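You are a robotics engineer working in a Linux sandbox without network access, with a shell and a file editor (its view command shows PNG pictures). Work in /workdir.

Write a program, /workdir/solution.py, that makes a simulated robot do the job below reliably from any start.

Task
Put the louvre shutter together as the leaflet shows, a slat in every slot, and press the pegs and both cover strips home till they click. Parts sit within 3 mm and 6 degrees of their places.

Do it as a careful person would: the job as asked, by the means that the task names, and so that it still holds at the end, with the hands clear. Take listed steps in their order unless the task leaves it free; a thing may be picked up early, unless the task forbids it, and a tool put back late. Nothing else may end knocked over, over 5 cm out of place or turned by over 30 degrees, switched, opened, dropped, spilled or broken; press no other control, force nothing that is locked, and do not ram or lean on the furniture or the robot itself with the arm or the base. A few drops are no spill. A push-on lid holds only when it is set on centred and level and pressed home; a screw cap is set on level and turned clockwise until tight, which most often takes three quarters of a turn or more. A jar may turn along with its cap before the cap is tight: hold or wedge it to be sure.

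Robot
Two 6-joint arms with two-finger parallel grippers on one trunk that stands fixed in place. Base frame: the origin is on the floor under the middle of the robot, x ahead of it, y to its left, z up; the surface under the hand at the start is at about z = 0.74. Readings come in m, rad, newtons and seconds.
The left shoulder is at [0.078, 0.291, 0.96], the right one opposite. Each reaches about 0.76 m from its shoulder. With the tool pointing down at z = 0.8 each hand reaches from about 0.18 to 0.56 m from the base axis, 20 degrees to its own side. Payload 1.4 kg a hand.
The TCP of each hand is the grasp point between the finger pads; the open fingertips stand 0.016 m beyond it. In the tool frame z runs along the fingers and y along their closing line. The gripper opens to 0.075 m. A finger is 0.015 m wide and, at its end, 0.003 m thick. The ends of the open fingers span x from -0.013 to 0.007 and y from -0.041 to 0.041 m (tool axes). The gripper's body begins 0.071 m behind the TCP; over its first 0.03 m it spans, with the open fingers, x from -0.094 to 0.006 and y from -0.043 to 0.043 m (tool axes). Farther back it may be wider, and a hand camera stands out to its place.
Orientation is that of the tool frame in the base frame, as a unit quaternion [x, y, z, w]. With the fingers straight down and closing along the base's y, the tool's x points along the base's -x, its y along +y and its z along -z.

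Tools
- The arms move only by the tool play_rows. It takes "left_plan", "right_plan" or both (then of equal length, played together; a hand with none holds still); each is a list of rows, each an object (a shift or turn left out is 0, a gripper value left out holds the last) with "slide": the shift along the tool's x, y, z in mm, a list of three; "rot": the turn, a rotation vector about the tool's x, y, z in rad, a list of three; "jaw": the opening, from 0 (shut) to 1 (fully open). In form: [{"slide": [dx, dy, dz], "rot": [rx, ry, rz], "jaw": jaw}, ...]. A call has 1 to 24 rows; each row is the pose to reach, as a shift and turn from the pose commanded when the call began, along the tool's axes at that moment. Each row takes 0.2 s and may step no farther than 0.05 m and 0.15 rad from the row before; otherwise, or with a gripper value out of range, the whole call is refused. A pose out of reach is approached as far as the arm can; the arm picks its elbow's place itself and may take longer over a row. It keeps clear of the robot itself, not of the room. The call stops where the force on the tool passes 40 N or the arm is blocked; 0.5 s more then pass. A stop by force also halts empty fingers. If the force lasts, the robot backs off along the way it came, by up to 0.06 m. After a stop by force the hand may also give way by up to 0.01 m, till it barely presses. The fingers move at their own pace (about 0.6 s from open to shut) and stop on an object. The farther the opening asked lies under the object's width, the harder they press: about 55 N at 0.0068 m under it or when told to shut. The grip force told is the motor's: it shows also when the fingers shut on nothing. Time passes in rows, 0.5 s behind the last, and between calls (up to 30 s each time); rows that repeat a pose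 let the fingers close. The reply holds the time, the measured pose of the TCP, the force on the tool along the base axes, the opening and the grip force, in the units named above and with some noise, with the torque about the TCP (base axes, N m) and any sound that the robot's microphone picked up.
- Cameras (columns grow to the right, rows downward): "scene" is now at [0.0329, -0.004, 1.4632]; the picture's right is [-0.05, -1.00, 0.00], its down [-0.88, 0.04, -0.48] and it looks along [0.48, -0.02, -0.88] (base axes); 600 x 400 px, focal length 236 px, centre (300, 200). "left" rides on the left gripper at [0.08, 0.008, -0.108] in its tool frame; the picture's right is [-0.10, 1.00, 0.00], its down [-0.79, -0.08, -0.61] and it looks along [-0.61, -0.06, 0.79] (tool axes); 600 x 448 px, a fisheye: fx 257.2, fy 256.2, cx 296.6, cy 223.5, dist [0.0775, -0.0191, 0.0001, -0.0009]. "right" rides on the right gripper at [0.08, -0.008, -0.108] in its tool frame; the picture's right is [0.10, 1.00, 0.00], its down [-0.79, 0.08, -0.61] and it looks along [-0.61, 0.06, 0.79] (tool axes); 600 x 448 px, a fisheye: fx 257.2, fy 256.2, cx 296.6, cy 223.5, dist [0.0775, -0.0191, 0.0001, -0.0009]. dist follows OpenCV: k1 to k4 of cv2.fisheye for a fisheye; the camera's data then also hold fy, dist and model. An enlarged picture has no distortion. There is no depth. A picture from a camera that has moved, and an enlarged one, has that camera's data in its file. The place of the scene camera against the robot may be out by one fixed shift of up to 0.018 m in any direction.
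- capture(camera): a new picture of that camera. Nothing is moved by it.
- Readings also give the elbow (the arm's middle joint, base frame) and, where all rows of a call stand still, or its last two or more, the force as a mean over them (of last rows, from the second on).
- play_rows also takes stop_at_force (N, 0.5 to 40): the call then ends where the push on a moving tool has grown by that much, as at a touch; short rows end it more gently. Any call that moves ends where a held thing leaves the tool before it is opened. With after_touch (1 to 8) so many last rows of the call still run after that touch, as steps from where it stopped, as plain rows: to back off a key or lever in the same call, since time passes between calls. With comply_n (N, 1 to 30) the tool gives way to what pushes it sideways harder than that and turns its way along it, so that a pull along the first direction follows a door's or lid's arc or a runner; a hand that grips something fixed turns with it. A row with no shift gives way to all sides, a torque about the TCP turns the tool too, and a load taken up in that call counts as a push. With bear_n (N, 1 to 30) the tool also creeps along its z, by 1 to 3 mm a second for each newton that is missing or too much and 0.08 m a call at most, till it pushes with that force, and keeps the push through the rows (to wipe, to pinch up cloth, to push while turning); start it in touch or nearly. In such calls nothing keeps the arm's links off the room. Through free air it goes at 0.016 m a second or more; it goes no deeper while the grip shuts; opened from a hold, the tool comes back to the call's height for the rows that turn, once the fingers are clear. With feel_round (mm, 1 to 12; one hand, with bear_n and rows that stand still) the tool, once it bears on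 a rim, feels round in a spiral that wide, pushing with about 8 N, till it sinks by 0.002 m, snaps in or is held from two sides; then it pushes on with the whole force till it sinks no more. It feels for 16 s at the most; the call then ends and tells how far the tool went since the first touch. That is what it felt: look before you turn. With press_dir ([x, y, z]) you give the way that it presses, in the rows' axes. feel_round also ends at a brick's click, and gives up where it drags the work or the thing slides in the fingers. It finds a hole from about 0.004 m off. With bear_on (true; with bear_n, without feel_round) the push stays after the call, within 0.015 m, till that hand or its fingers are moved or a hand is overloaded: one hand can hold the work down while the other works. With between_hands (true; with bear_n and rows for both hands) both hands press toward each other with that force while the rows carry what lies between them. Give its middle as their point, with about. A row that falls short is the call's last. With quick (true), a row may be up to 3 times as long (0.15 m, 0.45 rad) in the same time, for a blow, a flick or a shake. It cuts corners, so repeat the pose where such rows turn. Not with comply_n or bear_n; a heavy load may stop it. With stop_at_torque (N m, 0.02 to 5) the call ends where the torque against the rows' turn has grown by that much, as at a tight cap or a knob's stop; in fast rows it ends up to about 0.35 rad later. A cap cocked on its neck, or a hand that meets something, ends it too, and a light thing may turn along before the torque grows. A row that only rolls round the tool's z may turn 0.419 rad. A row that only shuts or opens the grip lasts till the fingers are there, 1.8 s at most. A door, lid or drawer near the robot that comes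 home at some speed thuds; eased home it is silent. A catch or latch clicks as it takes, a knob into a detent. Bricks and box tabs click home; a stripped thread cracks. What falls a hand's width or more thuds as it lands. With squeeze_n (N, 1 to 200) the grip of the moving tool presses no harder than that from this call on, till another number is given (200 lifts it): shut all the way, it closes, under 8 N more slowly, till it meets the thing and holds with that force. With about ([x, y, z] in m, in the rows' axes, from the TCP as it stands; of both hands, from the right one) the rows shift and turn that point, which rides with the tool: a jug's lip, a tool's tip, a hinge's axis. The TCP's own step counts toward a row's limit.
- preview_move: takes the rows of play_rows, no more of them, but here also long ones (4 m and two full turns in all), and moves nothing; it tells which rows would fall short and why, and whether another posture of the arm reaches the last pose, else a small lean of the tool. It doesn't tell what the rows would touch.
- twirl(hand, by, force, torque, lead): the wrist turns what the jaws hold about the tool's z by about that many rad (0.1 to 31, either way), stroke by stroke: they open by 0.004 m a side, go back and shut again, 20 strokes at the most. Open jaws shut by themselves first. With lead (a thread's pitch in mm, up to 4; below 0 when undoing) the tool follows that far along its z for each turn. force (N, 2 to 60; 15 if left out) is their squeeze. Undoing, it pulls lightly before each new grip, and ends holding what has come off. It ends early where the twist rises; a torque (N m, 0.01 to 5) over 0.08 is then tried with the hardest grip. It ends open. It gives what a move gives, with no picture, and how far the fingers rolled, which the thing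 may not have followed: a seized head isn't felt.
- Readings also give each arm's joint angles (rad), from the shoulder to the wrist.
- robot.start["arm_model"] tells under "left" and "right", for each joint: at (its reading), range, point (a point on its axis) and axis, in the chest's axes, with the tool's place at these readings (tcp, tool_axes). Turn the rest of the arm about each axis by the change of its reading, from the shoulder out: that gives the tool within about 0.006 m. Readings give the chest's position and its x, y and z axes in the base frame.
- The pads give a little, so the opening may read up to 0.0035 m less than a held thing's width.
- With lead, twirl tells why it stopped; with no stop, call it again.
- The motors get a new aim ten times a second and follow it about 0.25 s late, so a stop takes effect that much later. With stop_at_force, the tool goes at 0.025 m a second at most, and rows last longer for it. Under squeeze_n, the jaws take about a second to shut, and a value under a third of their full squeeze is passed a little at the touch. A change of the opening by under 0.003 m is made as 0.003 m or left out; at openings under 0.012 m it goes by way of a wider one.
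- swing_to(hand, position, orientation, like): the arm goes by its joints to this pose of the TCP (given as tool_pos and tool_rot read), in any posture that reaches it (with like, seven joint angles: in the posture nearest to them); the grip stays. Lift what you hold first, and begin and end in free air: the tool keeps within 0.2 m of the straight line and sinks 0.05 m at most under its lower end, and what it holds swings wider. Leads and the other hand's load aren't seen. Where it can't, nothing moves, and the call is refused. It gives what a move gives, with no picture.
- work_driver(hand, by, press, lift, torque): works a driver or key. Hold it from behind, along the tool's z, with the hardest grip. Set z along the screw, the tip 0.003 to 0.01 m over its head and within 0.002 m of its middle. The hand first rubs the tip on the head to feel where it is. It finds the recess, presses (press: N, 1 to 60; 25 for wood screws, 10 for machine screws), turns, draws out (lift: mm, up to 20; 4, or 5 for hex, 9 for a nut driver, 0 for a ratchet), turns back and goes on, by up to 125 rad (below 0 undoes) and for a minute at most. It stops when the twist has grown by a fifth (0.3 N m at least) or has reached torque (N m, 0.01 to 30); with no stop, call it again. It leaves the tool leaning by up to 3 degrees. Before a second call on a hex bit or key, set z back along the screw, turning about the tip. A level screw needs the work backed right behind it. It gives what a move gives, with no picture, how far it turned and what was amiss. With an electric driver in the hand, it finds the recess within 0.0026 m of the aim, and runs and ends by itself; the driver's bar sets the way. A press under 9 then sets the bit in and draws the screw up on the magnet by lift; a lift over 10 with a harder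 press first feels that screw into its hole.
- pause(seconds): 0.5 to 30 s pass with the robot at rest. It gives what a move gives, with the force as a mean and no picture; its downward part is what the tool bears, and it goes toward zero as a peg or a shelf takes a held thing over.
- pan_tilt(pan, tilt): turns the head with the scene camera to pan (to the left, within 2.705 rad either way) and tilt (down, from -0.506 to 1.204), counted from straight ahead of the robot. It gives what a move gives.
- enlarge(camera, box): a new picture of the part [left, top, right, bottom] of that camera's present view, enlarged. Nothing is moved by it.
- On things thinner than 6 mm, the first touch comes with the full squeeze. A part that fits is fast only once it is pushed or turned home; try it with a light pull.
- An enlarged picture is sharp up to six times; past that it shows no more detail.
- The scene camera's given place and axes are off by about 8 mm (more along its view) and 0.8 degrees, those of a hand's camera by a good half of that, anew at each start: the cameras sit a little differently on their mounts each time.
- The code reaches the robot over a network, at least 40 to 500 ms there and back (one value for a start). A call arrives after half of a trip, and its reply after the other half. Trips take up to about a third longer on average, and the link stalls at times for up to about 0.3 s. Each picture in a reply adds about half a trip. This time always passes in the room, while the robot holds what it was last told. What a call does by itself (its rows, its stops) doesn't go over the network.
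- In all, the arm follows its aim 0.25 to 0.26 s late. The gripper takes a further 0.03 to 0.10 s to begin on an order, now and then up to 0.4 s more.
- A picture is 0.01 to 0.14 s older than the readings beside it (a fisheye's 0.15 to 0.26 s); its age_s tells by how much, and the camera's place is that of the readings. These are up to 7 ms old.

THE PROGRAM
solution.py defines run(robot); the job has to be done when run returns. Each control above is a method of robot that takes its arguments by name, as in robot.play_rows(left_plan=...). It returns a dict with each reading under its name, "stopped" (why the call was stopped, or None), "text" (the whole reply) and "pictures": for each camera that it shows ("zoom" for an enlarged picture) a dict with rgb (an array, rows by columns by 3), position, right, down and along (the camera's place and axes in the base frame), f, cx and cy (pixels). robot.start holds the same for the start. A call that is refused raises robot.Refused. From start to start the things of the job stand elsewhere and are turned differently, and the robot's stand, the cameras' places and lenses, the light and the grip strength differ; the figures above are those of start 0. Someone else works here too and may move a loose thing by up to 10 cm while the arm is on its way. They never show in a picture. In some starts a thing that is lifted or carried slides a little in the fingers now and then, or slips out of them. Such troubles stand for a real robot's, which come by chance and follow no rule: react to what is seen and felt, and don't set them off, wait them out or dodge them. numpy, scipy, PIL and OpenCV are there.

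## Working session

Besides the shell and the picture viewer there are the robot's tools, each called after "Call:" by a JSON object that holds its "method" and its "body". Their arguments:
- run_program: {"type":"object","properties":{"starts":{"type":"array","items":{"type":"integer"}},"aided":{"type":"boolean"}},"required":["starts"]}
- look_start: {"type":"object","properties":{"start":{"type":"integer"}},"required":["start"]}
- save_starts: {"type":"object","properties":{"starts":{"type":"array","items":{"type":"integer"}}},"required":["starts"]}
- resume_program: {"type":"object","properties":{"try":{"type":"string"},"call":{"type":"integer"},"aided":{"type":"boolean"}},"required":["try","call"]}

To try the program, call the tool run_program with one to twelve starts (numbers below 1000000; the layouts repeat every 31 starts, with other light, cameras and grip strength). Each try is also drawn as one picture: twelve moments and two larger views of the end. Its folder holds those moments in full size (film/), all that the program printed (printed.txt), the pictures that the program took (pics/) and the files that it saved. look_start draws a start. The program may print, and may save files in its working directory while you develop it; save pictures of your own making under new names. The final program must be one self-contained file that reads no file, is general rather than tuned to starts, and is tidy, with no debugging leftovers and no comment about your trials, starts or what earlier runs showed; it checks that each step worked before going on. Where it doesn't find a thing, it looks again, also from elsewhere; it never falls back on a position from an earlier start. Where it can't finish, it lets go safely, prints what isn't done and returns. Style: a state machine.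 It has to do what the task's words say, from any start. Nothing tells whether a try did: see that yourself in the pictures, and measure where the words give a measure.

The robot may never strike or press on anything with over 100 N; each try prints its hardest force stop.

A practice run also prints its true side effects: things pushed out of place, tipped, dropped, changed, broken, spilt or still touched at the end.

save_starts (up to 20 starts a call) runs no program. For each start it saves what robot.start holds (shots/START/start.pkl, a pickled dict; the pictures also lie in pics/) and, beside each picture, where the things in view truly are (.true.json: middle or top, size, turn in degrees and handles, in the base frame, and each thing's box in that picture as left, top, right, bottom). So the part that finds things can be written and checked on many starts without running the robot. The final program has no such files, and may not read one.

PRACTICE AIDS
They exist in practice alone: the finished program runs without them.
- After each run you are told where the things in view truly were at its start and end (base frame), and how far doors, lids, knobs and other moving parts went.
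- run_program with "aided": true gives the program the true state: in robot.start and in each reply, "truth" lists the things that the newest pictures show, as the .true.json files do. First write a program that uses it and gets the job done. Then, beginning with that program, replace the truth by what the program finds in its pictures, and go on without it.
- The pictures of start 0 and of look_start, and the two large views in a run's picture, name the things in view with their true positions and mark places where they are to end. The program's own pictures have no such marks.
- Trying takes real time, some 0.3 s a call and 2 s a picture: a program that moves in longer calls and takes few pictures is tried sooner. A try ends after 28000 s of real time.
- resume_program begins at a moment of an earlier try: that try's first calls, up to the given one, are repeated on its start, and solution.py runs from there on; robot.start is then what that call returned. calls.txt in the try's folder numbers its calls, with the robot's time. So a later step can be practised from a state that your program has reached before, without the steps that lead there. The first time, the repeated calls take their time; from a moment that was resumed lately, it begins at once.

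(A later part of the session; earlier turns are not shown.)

```bash
cd /workdir && wc -l src/*.py dev/*.py && cat mk.sh && cat src/a_geom.py src/b_parts.py
```

```text
   181 src/a_geom.py
   249 src/b_parts.py
   298 src/c_vision.py
    96 src/d_search.py
   178 src/e_hand.py
   221 src/f_cell.py
   138 src/g_survey.py
   378 src/h_plan.py
   468 src/i_work.py
   156 src/j_job.py
    94 dev/base0.py
    19 dev/bl1.py
    37 dev/bl2.py
    35 dev/bl3.py
    41 dev/c1.py
    23 dev/c2.py
    36 dev/e1.py
    35 dev/e2.py
    19 dev/e3.py
    15 dev/e4.py
    18 dev/e5.py
    10 dev/e6.py
    61 dev/e7.py
     9 dev/f1.py
    12 dev/fr1.py
    16 dev/fr2.py
    19 dev/fr3.py
    19 dev/fr4.py
    22 dev/g1.py
    30 dev/g2.py
    35 dev/ho1.py
    96 dev/hooks.py
    26 dev/j0.py
    23 dev/k0.py
    18 dev/lay2.py
    51 dev/lib.py
    17 dev/m1.py
    40 dev/m2.py
    26 dev/m3.py
    54 dev/mock.py
    49 dev/p0.py
    15 dev/pv1.py
    35 dev/q1.py
    34 dev/replay.py
     6 dev/s1.py
    12 dev/s2.py
    14 dev/show.py
    28 dev/sl1.py
    22 dev/sl2.py
    13 dev/st1.py
    25 dev/st2.py
    20 dev/st3.py
    13 dev/sum.py
    15 dev/t1.py
    10 dev/t10.py
    21 dev/t11.py
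    20 dev/t12.py
    37 dev/t13.py
    15 dev/t2.py
    29 dev/t20.py
    15 dev/t21.py
    21 dev/t22.py
    16 dev/t3.py
    14 dev/t30.py
     9 dev/t31.py
    12 dev/t32.py
    37 dev/t4.py
    18 dev/t5.py
     8 dev/t6.py
    52 dev/t7.py
     8 dev/t8.py
    11 dev/t9.py
     9 dev/t_ik.py
   160 dev/vis0.py
    20 dev/wr1.py
    15 dev/x1.py
  4177 total
#!/bin/bash
# ./mk.sh            -> final;  ./mk.sh 'CFG' [scripts] -> dev
cd /workdir
if [ -z "$1" ]; then cat src/*.py | grep -v '#dbg$' > solution.py
else echo "RESUME=None; UNTIL=99; SKIP=2; BUDGET=9999; $1" > /tmp/cfg.py; shift; cat src/*.py /tmp/cfg.py dev/hooks.py "$@" > solution.py; fi
python3 -m py_compile solution.py && python3 -m pyflakes solution.py 2>/dev/null | head
"""Puts the louvre shutter together: frame, pegs, slats and cover strips.

One Gaussian belief holds the errors of both arms and all cameras and the poses of all parts.
Edge fits of the parts' models to pictures keep it up to date, and a state machine (Job) works
through the leaflet's steps, looking before and after each of them.
"""
import collections
import itertools
import re

import cv2
import numpy as np
from scipy.spatial import ConvexHull
from scipy.spatial.transform import Rotation

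MM = 0.001
TABLE = 0.74
EX, EY, EZ = np.eye(3)


class Setback(Exception):
    """A step did not go as planned; the state machine looks again and starts it anew."""


# ---------------------------------------------------------------- poses

def rot(vector):
    return cv2.Rodrigues(np.asarray(vector, float))[0]


def rotvec(T):
    return cv2.Rodrigues(np.ascontiguousarray(T[:3, :3]))[0].ravel()


def pose(R, p=(0, 0, 0)):
    T = np.eye(4)
    T[:3, :3], T[:3, 3] = R, p
    return T


def shift(x=0.0, y=0.0, z=0.0):
    return pose(np.eye(3), (x, y, z))


def turn(x=0.0, y=0.0, z=0.0):
    return pose(rot((x, y, z)))


def flat(x, y, z, yaw):
    return pose(rot((0, 0, yaw)), (x, y, z))


def yaw_of(T):
    return np.arctan2(T[1, 0] - T[0, 1], T[0, 0] + T[1, 1])


QUARTER_TURNS = np.array([pose(R.round()) for R in Rotation.create_group('O').as_matrix()])


def squared(T):
    """The pose at T's place whose axes lie along those of the parent, as near to T's own as may be."""
    return shift(*T[:3, 3]) @ QUARTER_TURNS[(QUARTER_TURNS * T).sum((1, 2)).argmax()]


def inv(T):
    return pose(T[:3, :3].T, -T[:3, :3].T @ T[:3, 3])


def apply(T, points):
    return np.asarray(points, float) @ T[:3, :3].T + T[:3, 3]


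def from_twist(d):
    return pose(rot(d[3:]), d[:3])


def twist(A, B):
    """The shift and turn from pose A to pose B, in A's axes."""
    D = inv(A) @ B
    return np.r_[D[:3, 3], rotvec(D)]


def between(A, B, share):
    return A @ from_twist(share * twist(A, B))


def adjoint(T):
    R, p = T[:3, :3], T[:3, 3]
    A = np.zeros((6, 6))
    A[:3, :3] = A[3:, 3:] = R
    A[:3, 3:] = np.array([[0, -p[2], p[1]], [p[2], 0, -p[0]], [-p[1], p[0], 0]]) @ R
    return A


def norm(v):
    return np.linalg.norm(v, axis=-1)


def unit(v):
    return v / (norm(v)[..., None] + 1e-12)


def wrap(angle):
    return (angle + np.pi) % (2 * np.pi) - np.pi


# ---------------------------------------------------------------- arm kinematics

SIDE = {'left': 1, 'right': -1}
DOWN = pose(np.diag([-1.0, 1.0, -1.0]))
JOINT_MIN = np.array([-2.583, -1.536, 0.035, -1.536, 0.035, -2.059])
JOINT_MAX = np.array([3.019, 2.059, 3.054, 1.536, 3.107, 2.059])
STIFFNESS = np.array([80.0, 80.0, 80.0, 10.0, 10.0, 10.0])
UPPER_ARM, FOREARM, FOREARM_BEND = 0.264, np.hypot(0.245, 0.06), np.arctan2(0.06, 0.245)
WRIST, TOOL_LENGTH, TOOL_OFFSET = 0.074, 0.1663, 0.044
LINK_MASSES = ((1, 1.4, (0, 0, 0.13)), (2, 1.0, (0.12, 0, 0.05)), (3, 0.45, (0, 0, -0.04)),
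               (4, 0.4, (0, 0, -0.01)), (6, 0.7, (-0.04, 0, -0.1)))


def arm_base(side):
    return np.array([0.06, 0.3 * side, 0.96])


def chain(side, q):
    """The poses of the six links and of the tool."""
    steps = (pose(rot((0, 0, -side * q[0])), arm_base(side)),
             pose(rot((0, q[1], 0)), (0.02, 0, 0)),
             pose(rot((0, q[2] - np.pi / 2, 0)), (0, 0, UPPER_ARM)),
             pose(rot((0, q[3] - np.pi / 2, 0)), (0.245, 0, 0.06)),
             pose(rot((side * (q[4] - np.pi / 2), 0, 0)), (0, 0, -WRIST)),
             turn(z=side * q[5]),
             shift(-TOOL_OFFSET, 0, -TOOL_LENGTH) @ DOWN)
    return list(itertools.accumulate(steps, np.matmul))


def forward(side, q):
    return chain(side, q)[-1]


def joint_twists(side, links, point=(0, 0, 0)):
    """6 x 6: the speed of `point` and the turn of the tool for each joint."""
    local = (-side * EZ, EY, EY, EY, side * EX, side * EZ)
    axes = np.array([T[:3, :3] @ a for T, a in zip(links, local)])
    arms = np.asarray(point) - np.array([T[:3, 3] for T in links[:6]])
    return np.c_[np.cross(axes, arms), axes].T


def gravity_torques(side, links):
    torques = np.zeros(6)
    for link, mass, centre in LINK_MASSES:
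        lift = joint_twists(side, links, apply(links[link], centre))[2]
        torques[:link + 1] -= 9.81 * mass * lift[:link + 1]
    return torques


def inverse(side, T):
    """Joint angles for tool poses (..., 4, 4); NaN where the arm is too short."""
    x, z = T[..., :3, 0], T[..., :3, 2]
    w = T[..., :3, 3] - TOOL_OFFSET * x - TOOL_LENGTH * z - arm_base(side)
    azimuth = np.arctan2(w[..., 1], w[..., 0])
    c, s = np.cos(azimuth), np.sin(azimuth)
    roll = np.arcsin(np.clip(c * z[..., 1] - s * z[..., 0], -1, 1))
    pitch = np.arctan2(-(c * z[..., 0] + s * z[..., 1]), -z[..., 2])
    r = np.hypot(w[..., 0], w[..., 1]) - 0.02 + WRIST * np.sin(pitch)
    h = w[..., 2] + WRIST * np.cos(pitch)
    cosine = (r * r + h * h - UPPER_ARM ** 2 - FOREARM ** 2) / (2 * UPPER_ARM * FOREARM)
    bend = np.arccos(np.where(np.abs(cosine) <= 1, cosine, np.nan))
    q1 = np.arctan2(r, h) - np.arctan2(FOREARM * np.sin(bend), UPPER_ARM + FOREARM * np.cos(bend))
    q2 = bend + FOREARM_BEND
    out, across = -(c * x[..., 0] + s * x[..., 1]), s * x[..., 0] - c * x[..., 1]
    ahead = np.cos(pitch) * out + np.sin(pitch) * x[..., 2]
    up = np.sin(pitch) * out - np.cos(pitch) * x[..., 2]
    spin = np.arctan2(np.cos(roll) * across + np.sin(roll) * up, ahead)
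    return np.stack([-side * azimuth, q1, q2, pitch + np.pi - q1 - q2,
                     np.pi / 2 + side * roll, side * spin], -1)


def leeway(q):
    """How far joint angles are from their limits and from a stretched elbow; below 0 if out of reach."""
    room = np.minimum(q - JOINT_MIN, JOINT_MAX - q).min(-1)
    return np.nan_to_num(np.minimum(room, (q[..., 2] - FOREARM_BEND) / 3), nan=-1.0)


# ---------------------------------------------------------------- models of the parts

SLOT_X = -87.57 * MM + 25 * MM * np.arange(9)
SLOT_SLANT = np.radians(40)
RAIL_X, STILE_Y, PEG_Y, PIN_X, PIN_Y = 137 * MM, 78 * MM, 74 * MM, 85 * MM, 73 * MM
OPENING, FINGERTIP = 75 * MM, 16 * MM
LIGHT_ON_DARK, PALE_ON_DARK, DARK_ON_LIGHT = (1.0, -0.5, 0.0), (0.6, 0.1, 0.0), (0.0, -1.0, 0.0)


def corners(low, high):
    return np.array(list(itertools.product(*zip(low, high))), float)


def block(half, chamfer=0.0, centre=(0, 0, 0)):
    """The corners of a box, with all its edges chamfered."""
    half = np.asarray(half, float)
    sizes = [half - chamfer * (1 - axis) for axis in np.eye(3)] if chamfer else [half]
    return np.vstack([corners(-size, size) for size in sizes]) + centre


def rod(rings, centre=(0, 0, 0), sides=16):
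    """The corners of an upright round rod, from (radius, height) pairs."""
    angles = np.arange(sides) * 2 * np.pi / sides
    return np.array([(r * np.cos(a), r * np.sin(a), z) for r, z in rings for a in angles]) + centre


class Shape:
    """Convex pieces that hide things, and points on the edges that a camera sees.

    An edge point has a place, a tangent, a direction into its face, that face's normal and the
    normal of the face beyond the edge.
    """

    def __init__(self, half, colour=LIGHT_ON_DARK, step=3 * MM):
        self.half, self.colour, self.step = np.asarray(half, float), np.float32(colour), step
        self.pieces, self.vertices, self.edges = [], np.zeros((0, 3)), np.zeros((0, 5, 3))

    def rim(self):
        """Points round the middle of the shape's box."""
        along = np.linspace(-self.half[0], self.half[0], 2 + int(self.half[0] / (14 * MM)))
        return np.array([(x, y, 0) for x in along for y in (-self.half[1], self.half[1])])

    def hull(self):
        """Points along the long edges of the shape's box."""
        return np.vstack([self.rim() + side * self.half[2] * EZ for side in (-1, 1)])

    def add_edge(self, a, b, face, beyond):
        a, b = np.asarray(a, float), np.asarray(b, float)
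        length, tangent = norm(b - a), unit(b - a)
        inward = np.cross(face, tangent)
        inward *= -np.sign(inward @ beyond)
        count, margin = max(3, round(length / self.step)), min(MM, length / 8)
        places = margin + (np.arange(count) + 0.5) / count * (length - 2 * margin)
        rows = [(a + s * tangent, tangent, inward, face, beyond) for s in places]
        self.edges = np.concatenate([self.edges, rows])

    def add_piece(self, points, edges=True, shortest=2.5 * MM):
        hull = ConvexHull(points)
        self.pieces.append(np.unique(hull.equations.round(7) + 0.0, axis=0))
        self.vertices = np.vstack([self.vertices, points[hull.vertices]])
        for i, neighbours in enumerate(hull.neighbors if edges else ()):
            for k, j in enumerate(neighbours):
                a, b = points[np.delete(hull.simplices[i], k)]
                face, beyond = hull.equations[i, :3], hull.equations[j, :3]
                if face @ beyond < 0.999 and norm(b - a) > shortest:
                    self.add_edge(a, b, face, beyond)
        return self

    def add_hole(self, centre, radius):
        out = rod([(1, 0)], sides=12)
        rows = [(centre + radius * u, np.cross(EZ, u), u, EZ, -u) for u in out]
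        self.edges = np.concatenate([self.edges, rows])

    def drop_edges(self, unwanted):
        self.edges = self.edges[~unwanted(*(self.edges[:, 0].T / MM))]


def stile_shape(side):
    """The slots face -side along y and run down toward -x."""
    shape = Shape(np.array([155, 18, 16]) * MM)
    shape.add_piece(block(shape.half))
    shape.drop_edges(lambda x, y, z: (z > 15.9) & (y * side < -17.9)
                     & (np.abs(x[:, None] - SLOT_X / MM).min(1) < 5.4))
    top, mouth, back, width = 16 * MM, -18 * MM * side, -10 * MM * side, 4.4 * MM
    for x in SLOT_X:
        shape.add_edge((x - width, back, top), (x + width, back, top), EZ, -side * EY)
        for s in (-1, 1):
            shape.add_edge((x + s * width, mouth, top), (x + s * width, back, top), EZ, -s * EX)
    for s in (-1, 1):
        shape.add_hole((s * RAIL_X, (PEG_Y - STILE_Y) * side, top), 4.2 * MM)
        shape.add_hole((s * PIN_X, (PIN_Y - STILE_Y) * side, top), 3.25 * MM)
    return shape


def rail_shape():
    """Its length lies along x."""
    shape = Shape(np.array([86, 18, 16]) * MM)
    shape.add_piece(block(np.array([60, 18, 16]) * MM))
    for s in (-1, 1):
        tenon = np.vstack([block(np.array([12, 12, 5]) * MM, centre=(s * 72 * MM, 0, 0)),
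                           block(np.array([13, 10, 3]) * MM, centre=(s * 73 * MM, 0, 0))])
        shape.add_piece(tenon, shortest=4 * MM)
        shape.add_hole((s * PEG_Y, 0, 5 * MM), 4.3 * MM)
    shape.drop_edges(lambda x, y, z: (np.abs(np.abs(x) - 60) < 0.1) & (np.abs(y) < 12.1) & (np.abs(z) < 5.1))
    return shape


def slat_shape():
    """Its length lies along x and its thickness along y."""
    shape = Shape(np.array([67, 3, 16]) * MM, PALE_ON_DARK)
    return shape.add_piece(block(shape.half, 1.5 * MM), shortest=1.5 * MM)


def peg_shape():
    shape = Shape(np.array([4, 4, 20.5]) * MM, DARK_ON_LIGHT, 2 * MM)
    rings = np.array([(2.5, -20.5), (4, -16.5), (4, 20.5)]) * MM
    return shape.add_piece(rod(rings), shortest=MM)


def strip_shape():
    shape = Shape(np.array([117, 13, 5]) * MM, (1.0, -0.7, 0.0))
    return shape.add_piece(block(shape.half, 0.9 * MM))


def stand_shape(half, solid=False):
    shape = Shape(np.array(half) * MM, (1.0, -1.0, 0.0))
    return shape.add_piece(block(shape.half)) if solid else shape


FINGER_FRONT = 6 * MM
FINGER_LEVELS = np.array([(16, -4.9, 1.7), (12, -9.2, 2.4), (0, -19.4, 4.5), (-11.5, -26.4, 6.6),
                          (-20, -32, 9.9), (-40, -44, 18.5), (-66, -58, 24)]) * MM  # z, rear x, thickness


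def finger_shape(side):
    """Its pad lies in the plane y = 0 and faces -side; the other axes are the tool's."""
    shape = Shape(np.zeros(3))
    for levels in (FINGER_LEVELS[:4], FINGER_LEVELS[3:]):
        shape.add_piece(np.array([(x, side * y, z) for z, rear, thick in levels
                                  for x in (FINGER_FRONT, rear) for y in (0, thick)]), edges=False)
    return shape


def open_jaws_shape():
    """The outline of the fully open fingers, as their own camera sees it."""
    shape = Shape(np.zeros(3), DARK_ON_LIGHT, 0.7 * MM)
    for s in (-1, 1):
        pad = s * OPENING / 2
        outer = [(FINGER_FRONT, pad + s * thick, z) for z, _, thick in FINGER_LEVELS[:6]]
        rear = [(x, pad, z) for z, x, _ in FINGER_LEVELS[:5]]
        shape.add_edge((FINGER_FRONT, pad, FINGERTIP), rear[0], -s * EY, EZ)
        for line, face, beyond in ((outer, EX, s * EY), (rear, -s * EY, -EX)):
            for a, b in zip(line, line[1:]):
                shape.add_edge(a, b, face, beyond)
    return shape


def palm_shape():
    shape = Shape(np.zeros(3))
    shape.add_piece(corners((-0.094, -0.05, -0.11), (0.01, 0.05, -0.064)), edges=False)
    shape.add_piece(corners((0.0, -0.022, -0.14), (0.11, 0.022, -0.1)), edges=False)
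    return shape.add_piece(corners((-0.085, -0.04, -0.2), (0.0, 0.04, -0.11)), edges=False)


def link_shapes():
    """Rough boxes round the upper arm, the forearm and the wrist, by the number of their link."""
    boxes = {1: ((-0.04, -0.05, -0.04), (0.04, 0.05, 0.3)), 2: ((-0.04, -0.05, -0.04), (0.28, 0.05, 0.1)),
             3: ((-0.04, -0.05, -0.11), (0.08, 0.05, 0.04))}
    return {link: Shape(np.zeros(3)).add_piece(corners(*box), edges=False) for link, box in boxes.items()}


def hand_spheres():
    """Spheres round a hand, with a margin: centre, radius, and the side of the finger that carries it."""
    fingers = [(x, s * thick, z, 1.5 * MM, s) for z, rear, thick in FINGER_LEVELS[[0, 2, 4, 5]]
               for x in np.linspace(rear, FINGER_FRONT, 3) for s in (-1, 1)]
    palm = [(x, y, -0.088, 0.027, 0) for x in (-0.077, -0.011) for y in (-0.028, 0.028)]
    rest = [(0.085, 0, -0.118, 0.028, 0), (0.04, 0, -0.125, 0.02, 0),
            (-0.044, 0, -0.115, 0.05, 0), (-0.044, 0, -0.175, 0.055, 0)]
    return np.array(fingers + palm + rest)


def box_distance(points, T, half):
    d = np.abs((points - T[:3, 3]) @ T[:3, :3]) - half
    return norm(np.maximum(d, 0)) + np.minimum(d.max(-1), 0)


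# ---------------------------------------------------------------- ways to hold the parts

HALF_TURN = turn(z=np.pi)
SPHERES = hand_spheres()
Grasp = collections.namedtuple('Grasp', 'turn taken held opening roll')


class Grasps:
    """Tool poses on a part: as the fingers close (`taken`) and once the pads have squared it up (`held`).

    `turns` are the part's symmetries.
    """

    def __init__(self, shape, rows, turns):
        body = SPHERES[SPHERES[:, 4] == 0]
        rows = [row for row in rows
                if (box_distance(apply(row[0], body[:, :3]), np.eye(4), shape.half) > body[:, 3]).all()]
        self.taken, self.held, self.opening, self.roll, self.cost = map(np.array, zip(*rows))
        self.turns = np.array(turns)

    def pick(self, costs):
        """The cheapest grasp by costs (turns, grasps)."""
        t, k = np.unravel_index(costs.argmin(), costs.shape)
        return Grasp(self.turns[t], self.turns[t] @ self.taken[k], self.held[k], self.opening[k], self.roll[k])


def tip_grasp(x, z, pitch, roll=0.0):
    """The tool pose whose lowest fingertip corner lies at (x, z) on a part."""
    corner = 0.5 * MM + 3 * MM * np.clip(-2 * pitch, -1, 1)
    return (shift(x, 0, z + 4 * MM * abs(np.sin(pitch))) @ turn(x=roll) @ DOWN @ turn(y=pitch)
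            @ shift(-corner, 0, -FINGERTIP))


def bar_grasps(shape, places, symmetric):
    rows = []
    for x, pitch, roll, flip in itertools.product(np.array(places) * MM, (0, -0.25, 0.25, -0.5, -0.7),
                                                  (0, -0.2, 0.2, -0.38, 0.38), (0,) if symmetric else (0, np.pi)):
        lean = turn(z=flip) @ shift(z=(8 + 19 * abs(roll)) * MM) @ DOWN @ turn(y=pitch)
        rows.append((shift(x) @ turn(x=roll) @ lean, shift(x) @ lean, (48 + 20 * abs(roll)) * MM, roll,
                     70 * x * x + 1.5 * pitch * pitch + 4 * abs(roll)))
    return Grasps(shape, rows, [np.eye(4), HALF_TURN][:1 + symmetric])


def slat_grasps(shape):
    rows = [(tip_grasp(0, 5 * MM, pitch, roll), tip_grasp(0, 5 * MM, pitch), 20 * MM, roll,
             2 * abs(pitch) + 3 * abs(roll)) for pitch in (0, -0.2, 0.2, -0.4) for roll in (0, -0.1, 0.1)]
    return Grasps(shape, rows, [np.eye(4), HALF_TURN])


def peg_grasps(shape):
    tools = {pitch: tip_grasp(0, 12.5 * MM, pitch) for pitch in (0, -0.2, -0.35, -0.5, -0.62)}
    rows = [(T, T, 20 * MM, 0, 3 * pitch * pitch) for pitch, T in tools.items()]
    return Grasps(shape, rows, [turn(z=yaw) for yaw in np.arange(18) * np.pi / 9])


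def strip_grasps(shape):
    """A strip is best held where one of its ends lies just below the camera."""
    costs = {-60: 0, -45: 0.1, -80: 0.5, -30: 0.6, 0: 2.5, 30: 3, 60: 3.5}
    rows = [(tip_grasp(x * MM, -2.5 * MM, pitch),) * 2 + (38 * MM, 0, cost + 2 * pitch * pitch)
            for x, cost in costs.items() for pitch in (0, -0.2, 0.2, -0.35, -0.5, -0.62)]
    return Grasps(shape, rows, [np.eye(4), HALF_TURN])
```

```bash
cd /workdir && cat src/c_vision.py src/d_search.py
```

```text
# ---------------------------------------------------------------- the belief

class Belief:
    """A joint Gaussian over the errors of all its members (arms, cameras, parts)."""

    def __init__(self):
        self.cov, self.members = np.zeros((0, 0)), []

    def enrol(self, member, sigma):
        member.at = slice(len(self.cov), len(self.cov) + len(sigma))
        self.cov = np.pad(self.cov, (0, len(sigma)))
        self.members.append(member)
        self.widen(member.at, sigma)

    def widen(self, at, sigma, keep=1.0):
        """Keeps a share of what is known of some errors and adds new doubt to them."""
        keep = np.broadcast_to(keep, len(sigma))
        self.cov[at] *= keep[:, None]
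        self.cov[:, at] *= keep
        self.cov[at, at] += np.diag(np.square(sigma))

    def update(self, H, residual):
        """A Kalman update with measurements of unit variance."""
        gain = np.linalg.solve(H @ self.cov @ H.T + np.eye(len(H)), H @ self.cov).T
        error = gain @ residual
        self.cov = self.cov - gain @ H @ self.cov
        self.cov = (self.cov + self.cov.T) / 2
        for member in self.members:
            member.correct(error[member.at])


class Body:
    """Something rigid, with an uncertain pose on its parent (None: the room)."""

    def __init__(self, belief, T, sigma, parent=None, shape=None, name=''):
        self.belief, self.T, self.parent, self.shape, self.name = belief, T.copy(), parent, shape, name
        belief.enrol(self, sigma)

    def world(self):
        return self.T if self.parent is None else self.parent.world() @ self.T

    def jacobian(self):
        J = np.zeros((6, len(self.belief.cov))) if self.parent is None else self.parent.jacobian()
        J[:, self.at] += adjoint(self.world())
        return J

    def correct(self, error):
        self.T = self.T @ from_twist(error)

    def put(self, parent, T, sigma):
        self.parent, self.T = parent, T.copy()
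        self.belief.widen(self.at, sigma, 0.0)

    def doubt(self, sigma, pivot=np.eye(4)):
        """Allows for its having moved along and about the axes of a pose on it."""
        self.belief.cov[self.at, self.at] += adjoint(pivot) * np.square(sigma) @ adjoint(pivot).T


def on_plane(distance, angle):
    """The doubt about something that lies flat."""
    return np.array([distance, distance, 0.1 * MM, 0.001, 0.001, angle])


class ArmModel:
    """Where a tool truly is, given the joint readings.

    The errors are the arm's seat, joint offsets, sag under gravity and slack that changes as it moves.
    """
    SEAT, OFFSET, SAG, SLACK = (slice(6 * i, 6 * i + 6) for i in range(4))
    SLACK_SIGMA = np.array([1.3, 1.0, 1.0, 2.5, 2.2, 2.5]) * MM

    def __init__(self, belief, side, q):
        self.belief, self.side, self.error = belief, side, np.zeros(24)
        self.error[self.SAG] = np.array([0, 0.7, 1.5, 3.5, 0.5, 0]) * MM
        sigma = np.r_[15, 15, 10, 12, 12, 15, 15, 15, 20, 35, 25, 25, 0, 0.6, 1, 3, 3, 0] * MM
        belief.enrol(self, np.r_[sigma, self.SLACK_SIGMA])
        self.q = q
        self.read(q)

    def read(self, q):
        keep = np.exp(-np.abs(q - self.q) / np.array([0.04, 0.2, 0.2, 0.15, 0.1, 0.1]))
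        self.error[self.SLACK] *= keep
        self.belief.widen(slice(self.at.stop - 6, self.at.stop), self.SLACK_SIGMA * np.sqrt(1 - keep ** 2), keep)
        self.q, self.load = q, gravity_torques(self.side, chain(self.side, q))
        self.correct(0.0)

    def seat(self):
        return shift(*arm_base(self.side)) @ from_twist(self.error[self.SEAT]) @ shift(*-arm_base(self.side))

    def bias(self, load):
        return self.error[self.OFFSET] + self.error[self.SAG] * load + self.error[self.SLACK]

    def correct(self, error):
        self.error += error
        self.links = self.seat() @ np.array(chain(self.side, self.q + self.bias(self.load)))

    def world(self):
        return self.links[-1]

    def jacobian(self):
        J, joints = np.zeros((6, len(self.belief.cov))), joint_twists(self.side, self.links)
        J[:, self.at] = np.c_[adjoint(shift(*arm_base(self.side))), joints, joints * self.load, joints]
        return J

    def pose_at(self, q):
        return self.seat() @ forward(self.side, q + self.bias(self.load))

    def rough_joints(self, T):
        """The readings that go with true tool poses (..., 4, 4), with the sag as it is now."""
        return inverse(self.side, inv(self.seat()) @ T) - self.bias(self.load)

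    def joints_for(self, T):
        q = inverse(self.side, inv(self.seat()) @ T)
        if np.isnan(q).any():
            raise Setback('a pose is out of reach')
        return q - self.bias(gravity_torques(self.side, chain(self.side, q - self.bias(self.load))))


# ---------------------------------------------------------------- pictures

def camera_pose(picture):
    U, _, V = np.linalg.svd(np.c_[picture['right'], picture['down'], picture['along']])
    return pose(U @ V, picture['position'])


def sample(image, pixels):
    pixels = np.asarray(pixels, np.float32)
    return cv2.remap(image, pixels[..., 0], pixels[..., 1], cv2.INTER_LINEAR, borderMode=cv2.BORDER_REPLICATE)


class View:
    """A picture and the camera that took it."""

    def __init__(self, picture, camera):
        self.camera, self.rgb = camera, np.float32(picture['rgb'])
        self.size = np.array(self.rgb.shape[1::-1])
        self.focal = np.array([picture['f'], picture.get('fy', picture['f'])])
        self.centre = np.array([picture['cx'], picture['cy']]) - 0.5
        self.dist = picture['dist'] if picture.get('model') == 'fisheye' else None
        self.level = max(np.percentile(self.rgb[::4, ::4, 1], 70), 40) / 120

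    def lens(self, points):
        """Pixels of points given in the camera's axes."""
        if self.dist is None:
            return self.centre + self.focal * points[..., :2] / np.maximum(points[..., 2:], MM)
        radius = norm(points[..., :2])
        angle = np.arctan2(radius, points[..., 2])
        bent = angle * np.polyval(np.r_[self.dist[::-1], 1], angle ** 2)
        return self.centre + self.focal * points[..., :2] * (bent / np.maximum(radius, 1e-9))[..., None]

    def project(self, points):
        return self.lens(apply(inv(self.camera.world()), points))

    def shows(self, pixels, margin=4):
        inside = ((pixels > margin) & (pixels < self.size - 1 - margin)).all(-1)
        return inside if self.dist is None else inside & (norm(pixels - self.centre) < 1.08 * self.focal[0])

    def channel(self, colour, blur):
        return cv2.GaussianBlur(self.rgb @ colour / np.float32(self.level), (0, 0), blur)


def first_hit(eye, rays, shape, T, grow=0.0):
    """How far rays go till they enter a shape; infinite where they miss it."""
    eye, rays = apply(inv(T), eye), rays @ T[:3, :3]
    nearest = np.full(len(rays), np.inf)
    for planes in shape.pieces:
        slope = rays @ planes[:, :3].T
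        reach = (grow - planes[:, 3] - planes[:, :3] @ eye) / np.where(np.abs(slope) < 1e-9, 1e-9, slope)
        enter = np.where(slope <= -1e-9, reach, -np.inf).max(1)
        leave = np.where(slope > -1e-9, reach, np.inf).min(1)
        nearest = np.where((enter < leave) & (enter > 0), np.minimum(nearest, enter), nearest)
    return nearest


class Fit:
    """The pose of a body that lays its edges on those of a picture."""
    FLOOR = np.array([0.15, 0.15, 0.15, 1.5, 1.5, 1.5]) * MM
    CONTRAST = 6.0

    def __init__(self, view, body, others):
        self.view, self.body = view, body
        self.start = inv(view.camera.world()) @ body.world()
        self.H = adjoint(inv(body.world())) @ (body.jacobian() - view.camera.jacobian())
        self.cov = self.H @ body.belief.cov @ self.H.T + np.diag(self.FLOOR ** 2) / 100
        self.others = [(shape, inv(body.world()) @ T, grow, alike) for shape, T, grow, alike in others]
        self.image = view.channel(body.shape.colour, 0.6)
        self.offset, self.info, self.score, self.count = np.zeros(6), np.zeros((6, 6)), 0.0, 0
        self.edges = self.visible_edges(self.offset)

    def visible_edges(self, offset):
        shape, T = self.body.shape, self.start @ from_twist(offset)
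        eye, up = inv(T)[:3, 3], self.body.world()[2, :3]
        place, _, _, face, beyond = shape.edges.transpose(1, 0, 2)
        rays = unit(place - eye)
        outline = (rays * beyond).sum(1) > 0.0
        lit = ((face - beyond) @ up > 0.6) & (self.body.name not in ('peg', 'strip'))
        seen = apply(T, place)
        edges = shape.edges[((rays * face).sum(1) < -0.02) & (outline | lit) & (seen[:, 2] > 0)
                            & self.view.shows(self.view.lens(seen))]
        place, tangent, inward = edges[:, :3].transpose(1, 0, 2)
        rays, distance = unit(place - eye), norm(place - eye)
        outward = unit(np.cross(rays, tangent))
        outward *= -np.sign((outward * inward).sum(1))[:, None]
        past = unit(rays + outward * 2 / self.view.focal[0])
        keep = first_hit(eye, rays, shape, np.eye(4)) > distance - 2 * MM
        for other, U, grow, alike in self.others:
            keep &= first_hit(eye, rays, other, U, grow) > distance + grow
            if alike:
                keep &= np.isinf(first_hit(eye, past, other, U))
        return edges[keep]

    def project(self, offset):
        """Pixels of the edge points, their normals toward the face, and their change with the offset."""
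        T = self.start @ from_twist(offset)
        place, tangent, inward = self.edges[:, :3].transpose(1, 0, 2)
        pixels = self.view.lens(apply(T, place))
        G = np.stack([self.view.lens(apply(T, place + 1e-5 * e)) - pixels for e in np.eye(3)], -1) / 1e-5
        normals = unit(np.einsum('nij,nj->ni', G, tangent)) @ [[0, 1], [-1, 0]]
        normals *= np.sign(np.einsum('ni,nij,nj->n', normals, G, inward))[:, None]
        return pixels, normals, np.concatenate([G, np.cross(place[:, None], G)], -1)

    def guesses(self, count=3):
        """Likely offsets, from scoring many draws on ever sharper pictures."""
        pixels, normals, J = (a[::len(self.edges) // 150 + 1] for a in self.project(np.zeros(6)))
        values, vectors = np.linalg.eigh(self.cov)
        root = vectors * np.sqrt(np.maximum(values, 0))
        moves = (J @ root).reshape(-1, 6)
        values, vectors = np.linalg.eigh(moves.T @ moves / len(pixels))
        root, moves, spread = root @ vectors, moves @ vectors, np.sqrt(np.maximum(values, 1e-9))
        if spread.max() < 1.2:
            return [np.zeros(6)]
        random = np.random.default_rng(0)
        best, jitter = np.zeros((1, 6)), np.full(6, 1.4)
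        for blur in np.geomspace(max(spread.max() / 5, 1.5), 1.2, 4):
            image = self.view.channel(self.body.shape.colour, blur)
            slopes = np.dstack(np.gradient(image)[::-1]) * np.float32(blur * 2.5 / 25)
            draws = np.vstack([best, best[np.arange(2500) % len(best)] + random.normal(size=(2500, 6)) * jitter])
            seen = sample(slopes, pixels + (draws @ moves.T).reshape(len(draws), -1, 2))
            merit = np.tanh((seen * normals).sum(-1)).mean(1) - 0.004 * (draws ** 2).sum(1)
            draws, best = draws[np.argsort(-merit)[:600]], []
            while len(draws) and len(best) < 12:
                best.append(draws[0])
                draws = draws[norm((draws - draws[0]) * spread) > 1.5 * blur]
            best, jitter = np.array(best), np.minimum(0.8 * blur / spread, 0.8)
        return list(best[:count] @ root.T)

    def measure(self, pixels, normals, reach):
        """How far along the normals the picture's edges lie, and how strong they are."""
        steps = np.arange(-reach - 1.5, reach + 1.51, 0.5)
        line = pixels[:, None] + steps[:, None] * normals[:, None]
        along = normals[:, None] @ [[0, 1], [-1, 0]]
        profile = sum(sample(self.image, line + k * along) for k in (-1, 0, 1)) / 3
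        slope, steps, rows = profile[:, 4:] - profile[:, :-4], steps[2:-2], np.arange(len(pixels))
        peak = (slope[:, 1:-1] >= slope[:, :-2]) & (slope[:, 1:-1] > slope[:, 2:])
        j = 1 + np.argmax(peak * slope[:, 1:-1] * np.exp(-0.5 * (steps[1:-1] / reach) ** 2), 1)
        a, b, c = slope[rows, j - 1], slope[rows, j], slope[rows, j + 1]
        where = steps[j] + 0.25 * np.clip((a - c) / np.minimum(a - 2 * b + c, -1e-6), -2, 2)
        return where, np.where(peak[rows, j - 1] & (b > self.CONTRAST), b, 0.0)

    def refine(self, offset):
        """Fits the offset, along with how much too fat the picture shows the body."""
        prior, fat = np.linalg.inv(self.cov), 0.0
        self.edges = self.visible_edges(offset)
        if len(self.edges) < 8:
            return 0.0, offset, np.zeros((6, 6)), np.zeros(6), self.edges
        coarse = max(1.0, 0.3 * MM * self.view.focal[0] / norm(self.start[:3, 3]))
        for reach in np.array([4, 3, 2, 2]) * coarse:
            pixels, normals, J = self.project(offset)
            J = np.einsum('ni,nij->nj', normals, J)
            where, strength = self.measure(pixels, normals, reach)
            target = where + J @ offset
            for _ in range(3):
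                miss = target - J @ offset - fat
                weight = np.minimum(strength / 20, 1) / (1 + (2.5 * miss / reach) ** 2) ** 2 * (3 / reach) ** 2
                share = weight / (weight.sum() + 4 / coarse ** 2)
                spare = (J - share @ J).T * weight
                info, pull = spare @ J, spare @ target
                offset = np.linalg.solve(info + prior, pull)
                fat = np.clip(share @ (target - J @ offset), -coarse, coarse)
        agree = (strength > 0) * np.exp(-0.5 * ((target - J @ offset - fat / 2) / (0.8 * coarse)) ** 2)
        return agree.mean() - 0.002 * offset @ prior @ offset, offset, info, pull, self.edges

    def solve(self):
        if len(self.edges) >= 8:
            results = [self.refine(guess) for guess in self.guesses()]
            self.score, self.offset, self.info, self.pull, self.edges = max(results, key=lambda r: r[0])
            self.count = len(self.edges)
        return self

    def accept(self):
        """Tells the belief what was seen, allowing for small errors that all edge points share."""
        soften = np.linalg.inv(np.eye(6) + self.info * self.FLOOR ** 2)
        info, pull = soften @ self.info, soften @ self.pull
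        values, vectors = np.linalg.eigh((info + info.T) / 2)
        root, vectors = np.sqrt(values[values > 1]), vectors[:, values > 1]
        self.body.belief.update((vectors * root).T @ self.H, vectors.T @ pull / root)


# ---------------------------------------------------------------- finding things on the bench

CELL = 2 * MM
GRID_ORIGIN, GRID_SIZE = np.array([0.1, -0.7]), (420, 650)
GRID = GRID_ORIGIN + CELL * np.dstack(np.meshgrid(*map(np.arange, GRID_SIZE)))


def top_view(views, z):
    """The pictures laid on the level plane at height z; columns run along x and rows along y."""
    points = np.dstack([GRID, np.full(GRID.shape[:2], z)])
    image, best = np.zeros(points.shape, np.float32), np.zeros(GRID.shape[:2])
    for view in views:
        pixels = view.project(points)
        merit = np.minimum(pixels, view.size - 1 - pixels).min(-1) * view.focal[0] ** 2
        image[merit > best] = sample(view.rgb, pixels)[merit > best]
        best = np.maximum(best, merit)
    return image / np.float32(views[0].level)


def cells(points):
    """Rows and columns of the grid under points."""
    index = np.clip(np.nan_to_num((points[..., :2] - GRID_ORIGIN) / CELL + 0.5), 0, np.array(GRID_SIZE) - 1).astype(int)
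    return index[..., 1], index[..., 0]


def outline(points):
    """The convex outline of points, as a polygon on the grid."""
    return cv2.convexHull(np.int32(np.round((points[:, :2] - GRID_ORIGIN) / CELL)))


def disc(radius):
    size = 2 * round(radius / CELL) + 1
    return cv2.getStructuringElement(cv2.MORPH_ELLIPSE, (size, size))


def woodiness(image):
    """Above 0 for wood, below 0 for the green that covers most of a top view's middle."""
    tint = (image[..., 0] - image[..., 1]) / (image[..., 0] + image[..., 1] + 20)
    middle = (np.abs(GRID - (0.5, -0.12)) < (0.13, 0.25)).all(-1)
    return tint - np.percentile(tint[middle], 30) - 0.055


def find_bars(image, colour, length, width, count, row=(0,)):
    """The best places (merit, x, y, yaw) in a top view for a wooden rectangle, or for a row of them side by side."""
    side = int(np.hypot(*GRID_SIZE))
    value, wood = image @ np.float32(colour), np.clip(woodiness(image) * 30, -1, 1)
    layers = np.dstack([cv2.Sobel(value, -1, 1, 0) / 80, cv2.Sobel(value, -1, 0, 1) / 80, wood])
    long, wide = round(length / CELL), max(1, round(width / CELL))
    found = []
    for yaw in np.linspace(0, np.pi, round(0.6 * long) + 10, endpoint=False):
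        back = np.c_[rot((0, 0, yaw))[:2, :2], np.zeros(2)]
        back[:, 2] = np.array(GRID_SIZE) / 2 - back[:, :2] @ (side / 2, side / 2)
        turned = cv2.warpAffine(cv2.transform(layers, rot((0, 0, -yaw))), back, (side, side),
                                flags=cv2.INTER_LINEAR | cv2.WARP_INVERSE_MAP)
        along, across, wood = cv2.split(np.clip(turned, -1, 1))
        along, across = cv2.blur(along, (1, wide)), cv2.blur(across, (long, 1))
        merit = 3 * cv2.blur(wood, (long, wide)) - 3
        for sign in (1, -1):
            merit += np.roll(cv2.dilate(sign * across, np.ones((3, 1))), sign * wide // 2, 0)
            merit += 0.7 * np.roll(cv2.dilate(sign * along, np.ones((1, 5))), sign * long // 2, 1)
        merit = cv2.GaussianBlur(sum(np.roll(merit, -round(y / CELL), 0) for y in row) / len(row) / 3.4, (0, 0), 0.8)
        for v, u in np.argwhere((merit > 0.4) & (merit >= cv2.dilate(merit, np.ones((9, 9))))):
            found.append((merit[v, u], *(GRID_ORIGIN + CELL * (back @ (u, v, 1))), yaw))
    found, best = np.array(sorted(found, reverse=True)).reshape(-1, 4), []
    while len(found) and len(best) < count:
        best.append(found[0])
        local = (found[:, 1:3] - found[0, 1:3]) @ rot((0, 0, found[0, 3]))[:2, :2]
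        found = found[(np.abs(local[:, 0]) > length / 2) | (np.abs(local[:, 1]) > max(0.8 * width, 18 * MM))]
    return best


class Bench:
    """A map of the bench without the kit: its free top, and what stands on it or beside it."""
    WALL_GAP = 25 * MM

    def __init__(self, views, known):
        image = cv2.GaussianBlur(top_view(views, TABLE), (0, 0), 0.8)
        green = np.uint8((woodiness(image) < 0) & (image[..., 1] > 1.15 * image[..., 2]))
        green = cv2.morphologyEx(cv2.morphologyEx(green, cv2.MORPH_CLOSE, disc(4 * MM)), cv2.MORPH_OPEN, disc(4 * MM))
        x, y = GRID[..., 0], GRID[..., 1]
        rows = np.abs(y[:, 0] + 0.05) < 0.3
        self.front = np.percentile(np.where(green, x, 9).min(1)[rows], 30)
        columns = (x[0] > self.front + 0.02) & (x[0] < 0.9)
        self.left_edge = np.percentile(np.where(green, y, -9).max(0)[columns], 75)
        eye, hidden = views[0].camera.world()[:3, 3], np.zeros_like(green)
        for points in known:
            cv2.fillConvexPoly(hidden, outline(eye + (points - eye) * ((TABLE - eye[2]) / (points - eye)[:, 2:])), 1)
        on_top = (x > self.front) & (y < self.left_edge)
        other = np.uint8(on_top & ((green | cv2.dilate(hidden, disc(6 * MM))) == 0))
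        other = cv2.morphologyEx(other, cv2.MORPH_OPEN, disc(6 * MM))
        tall = cv2.dilate(cv2.morphologyEx(other, cv2.MORPH_OPEN, disc(0.05)), disc(0.03)) & other
        tall = (tall > 0) & (x > 0.55) | (y > self.left_edge + self.WALL_GAP)
        self.to_low, self.to_tall, self.room = (CELL * cv2.distanceTransform(np.uint8(~taken), cv2.DIST_L2, 5)
                                                for taken in (other > 0, tall, (other > 0) | ~on_top))
```

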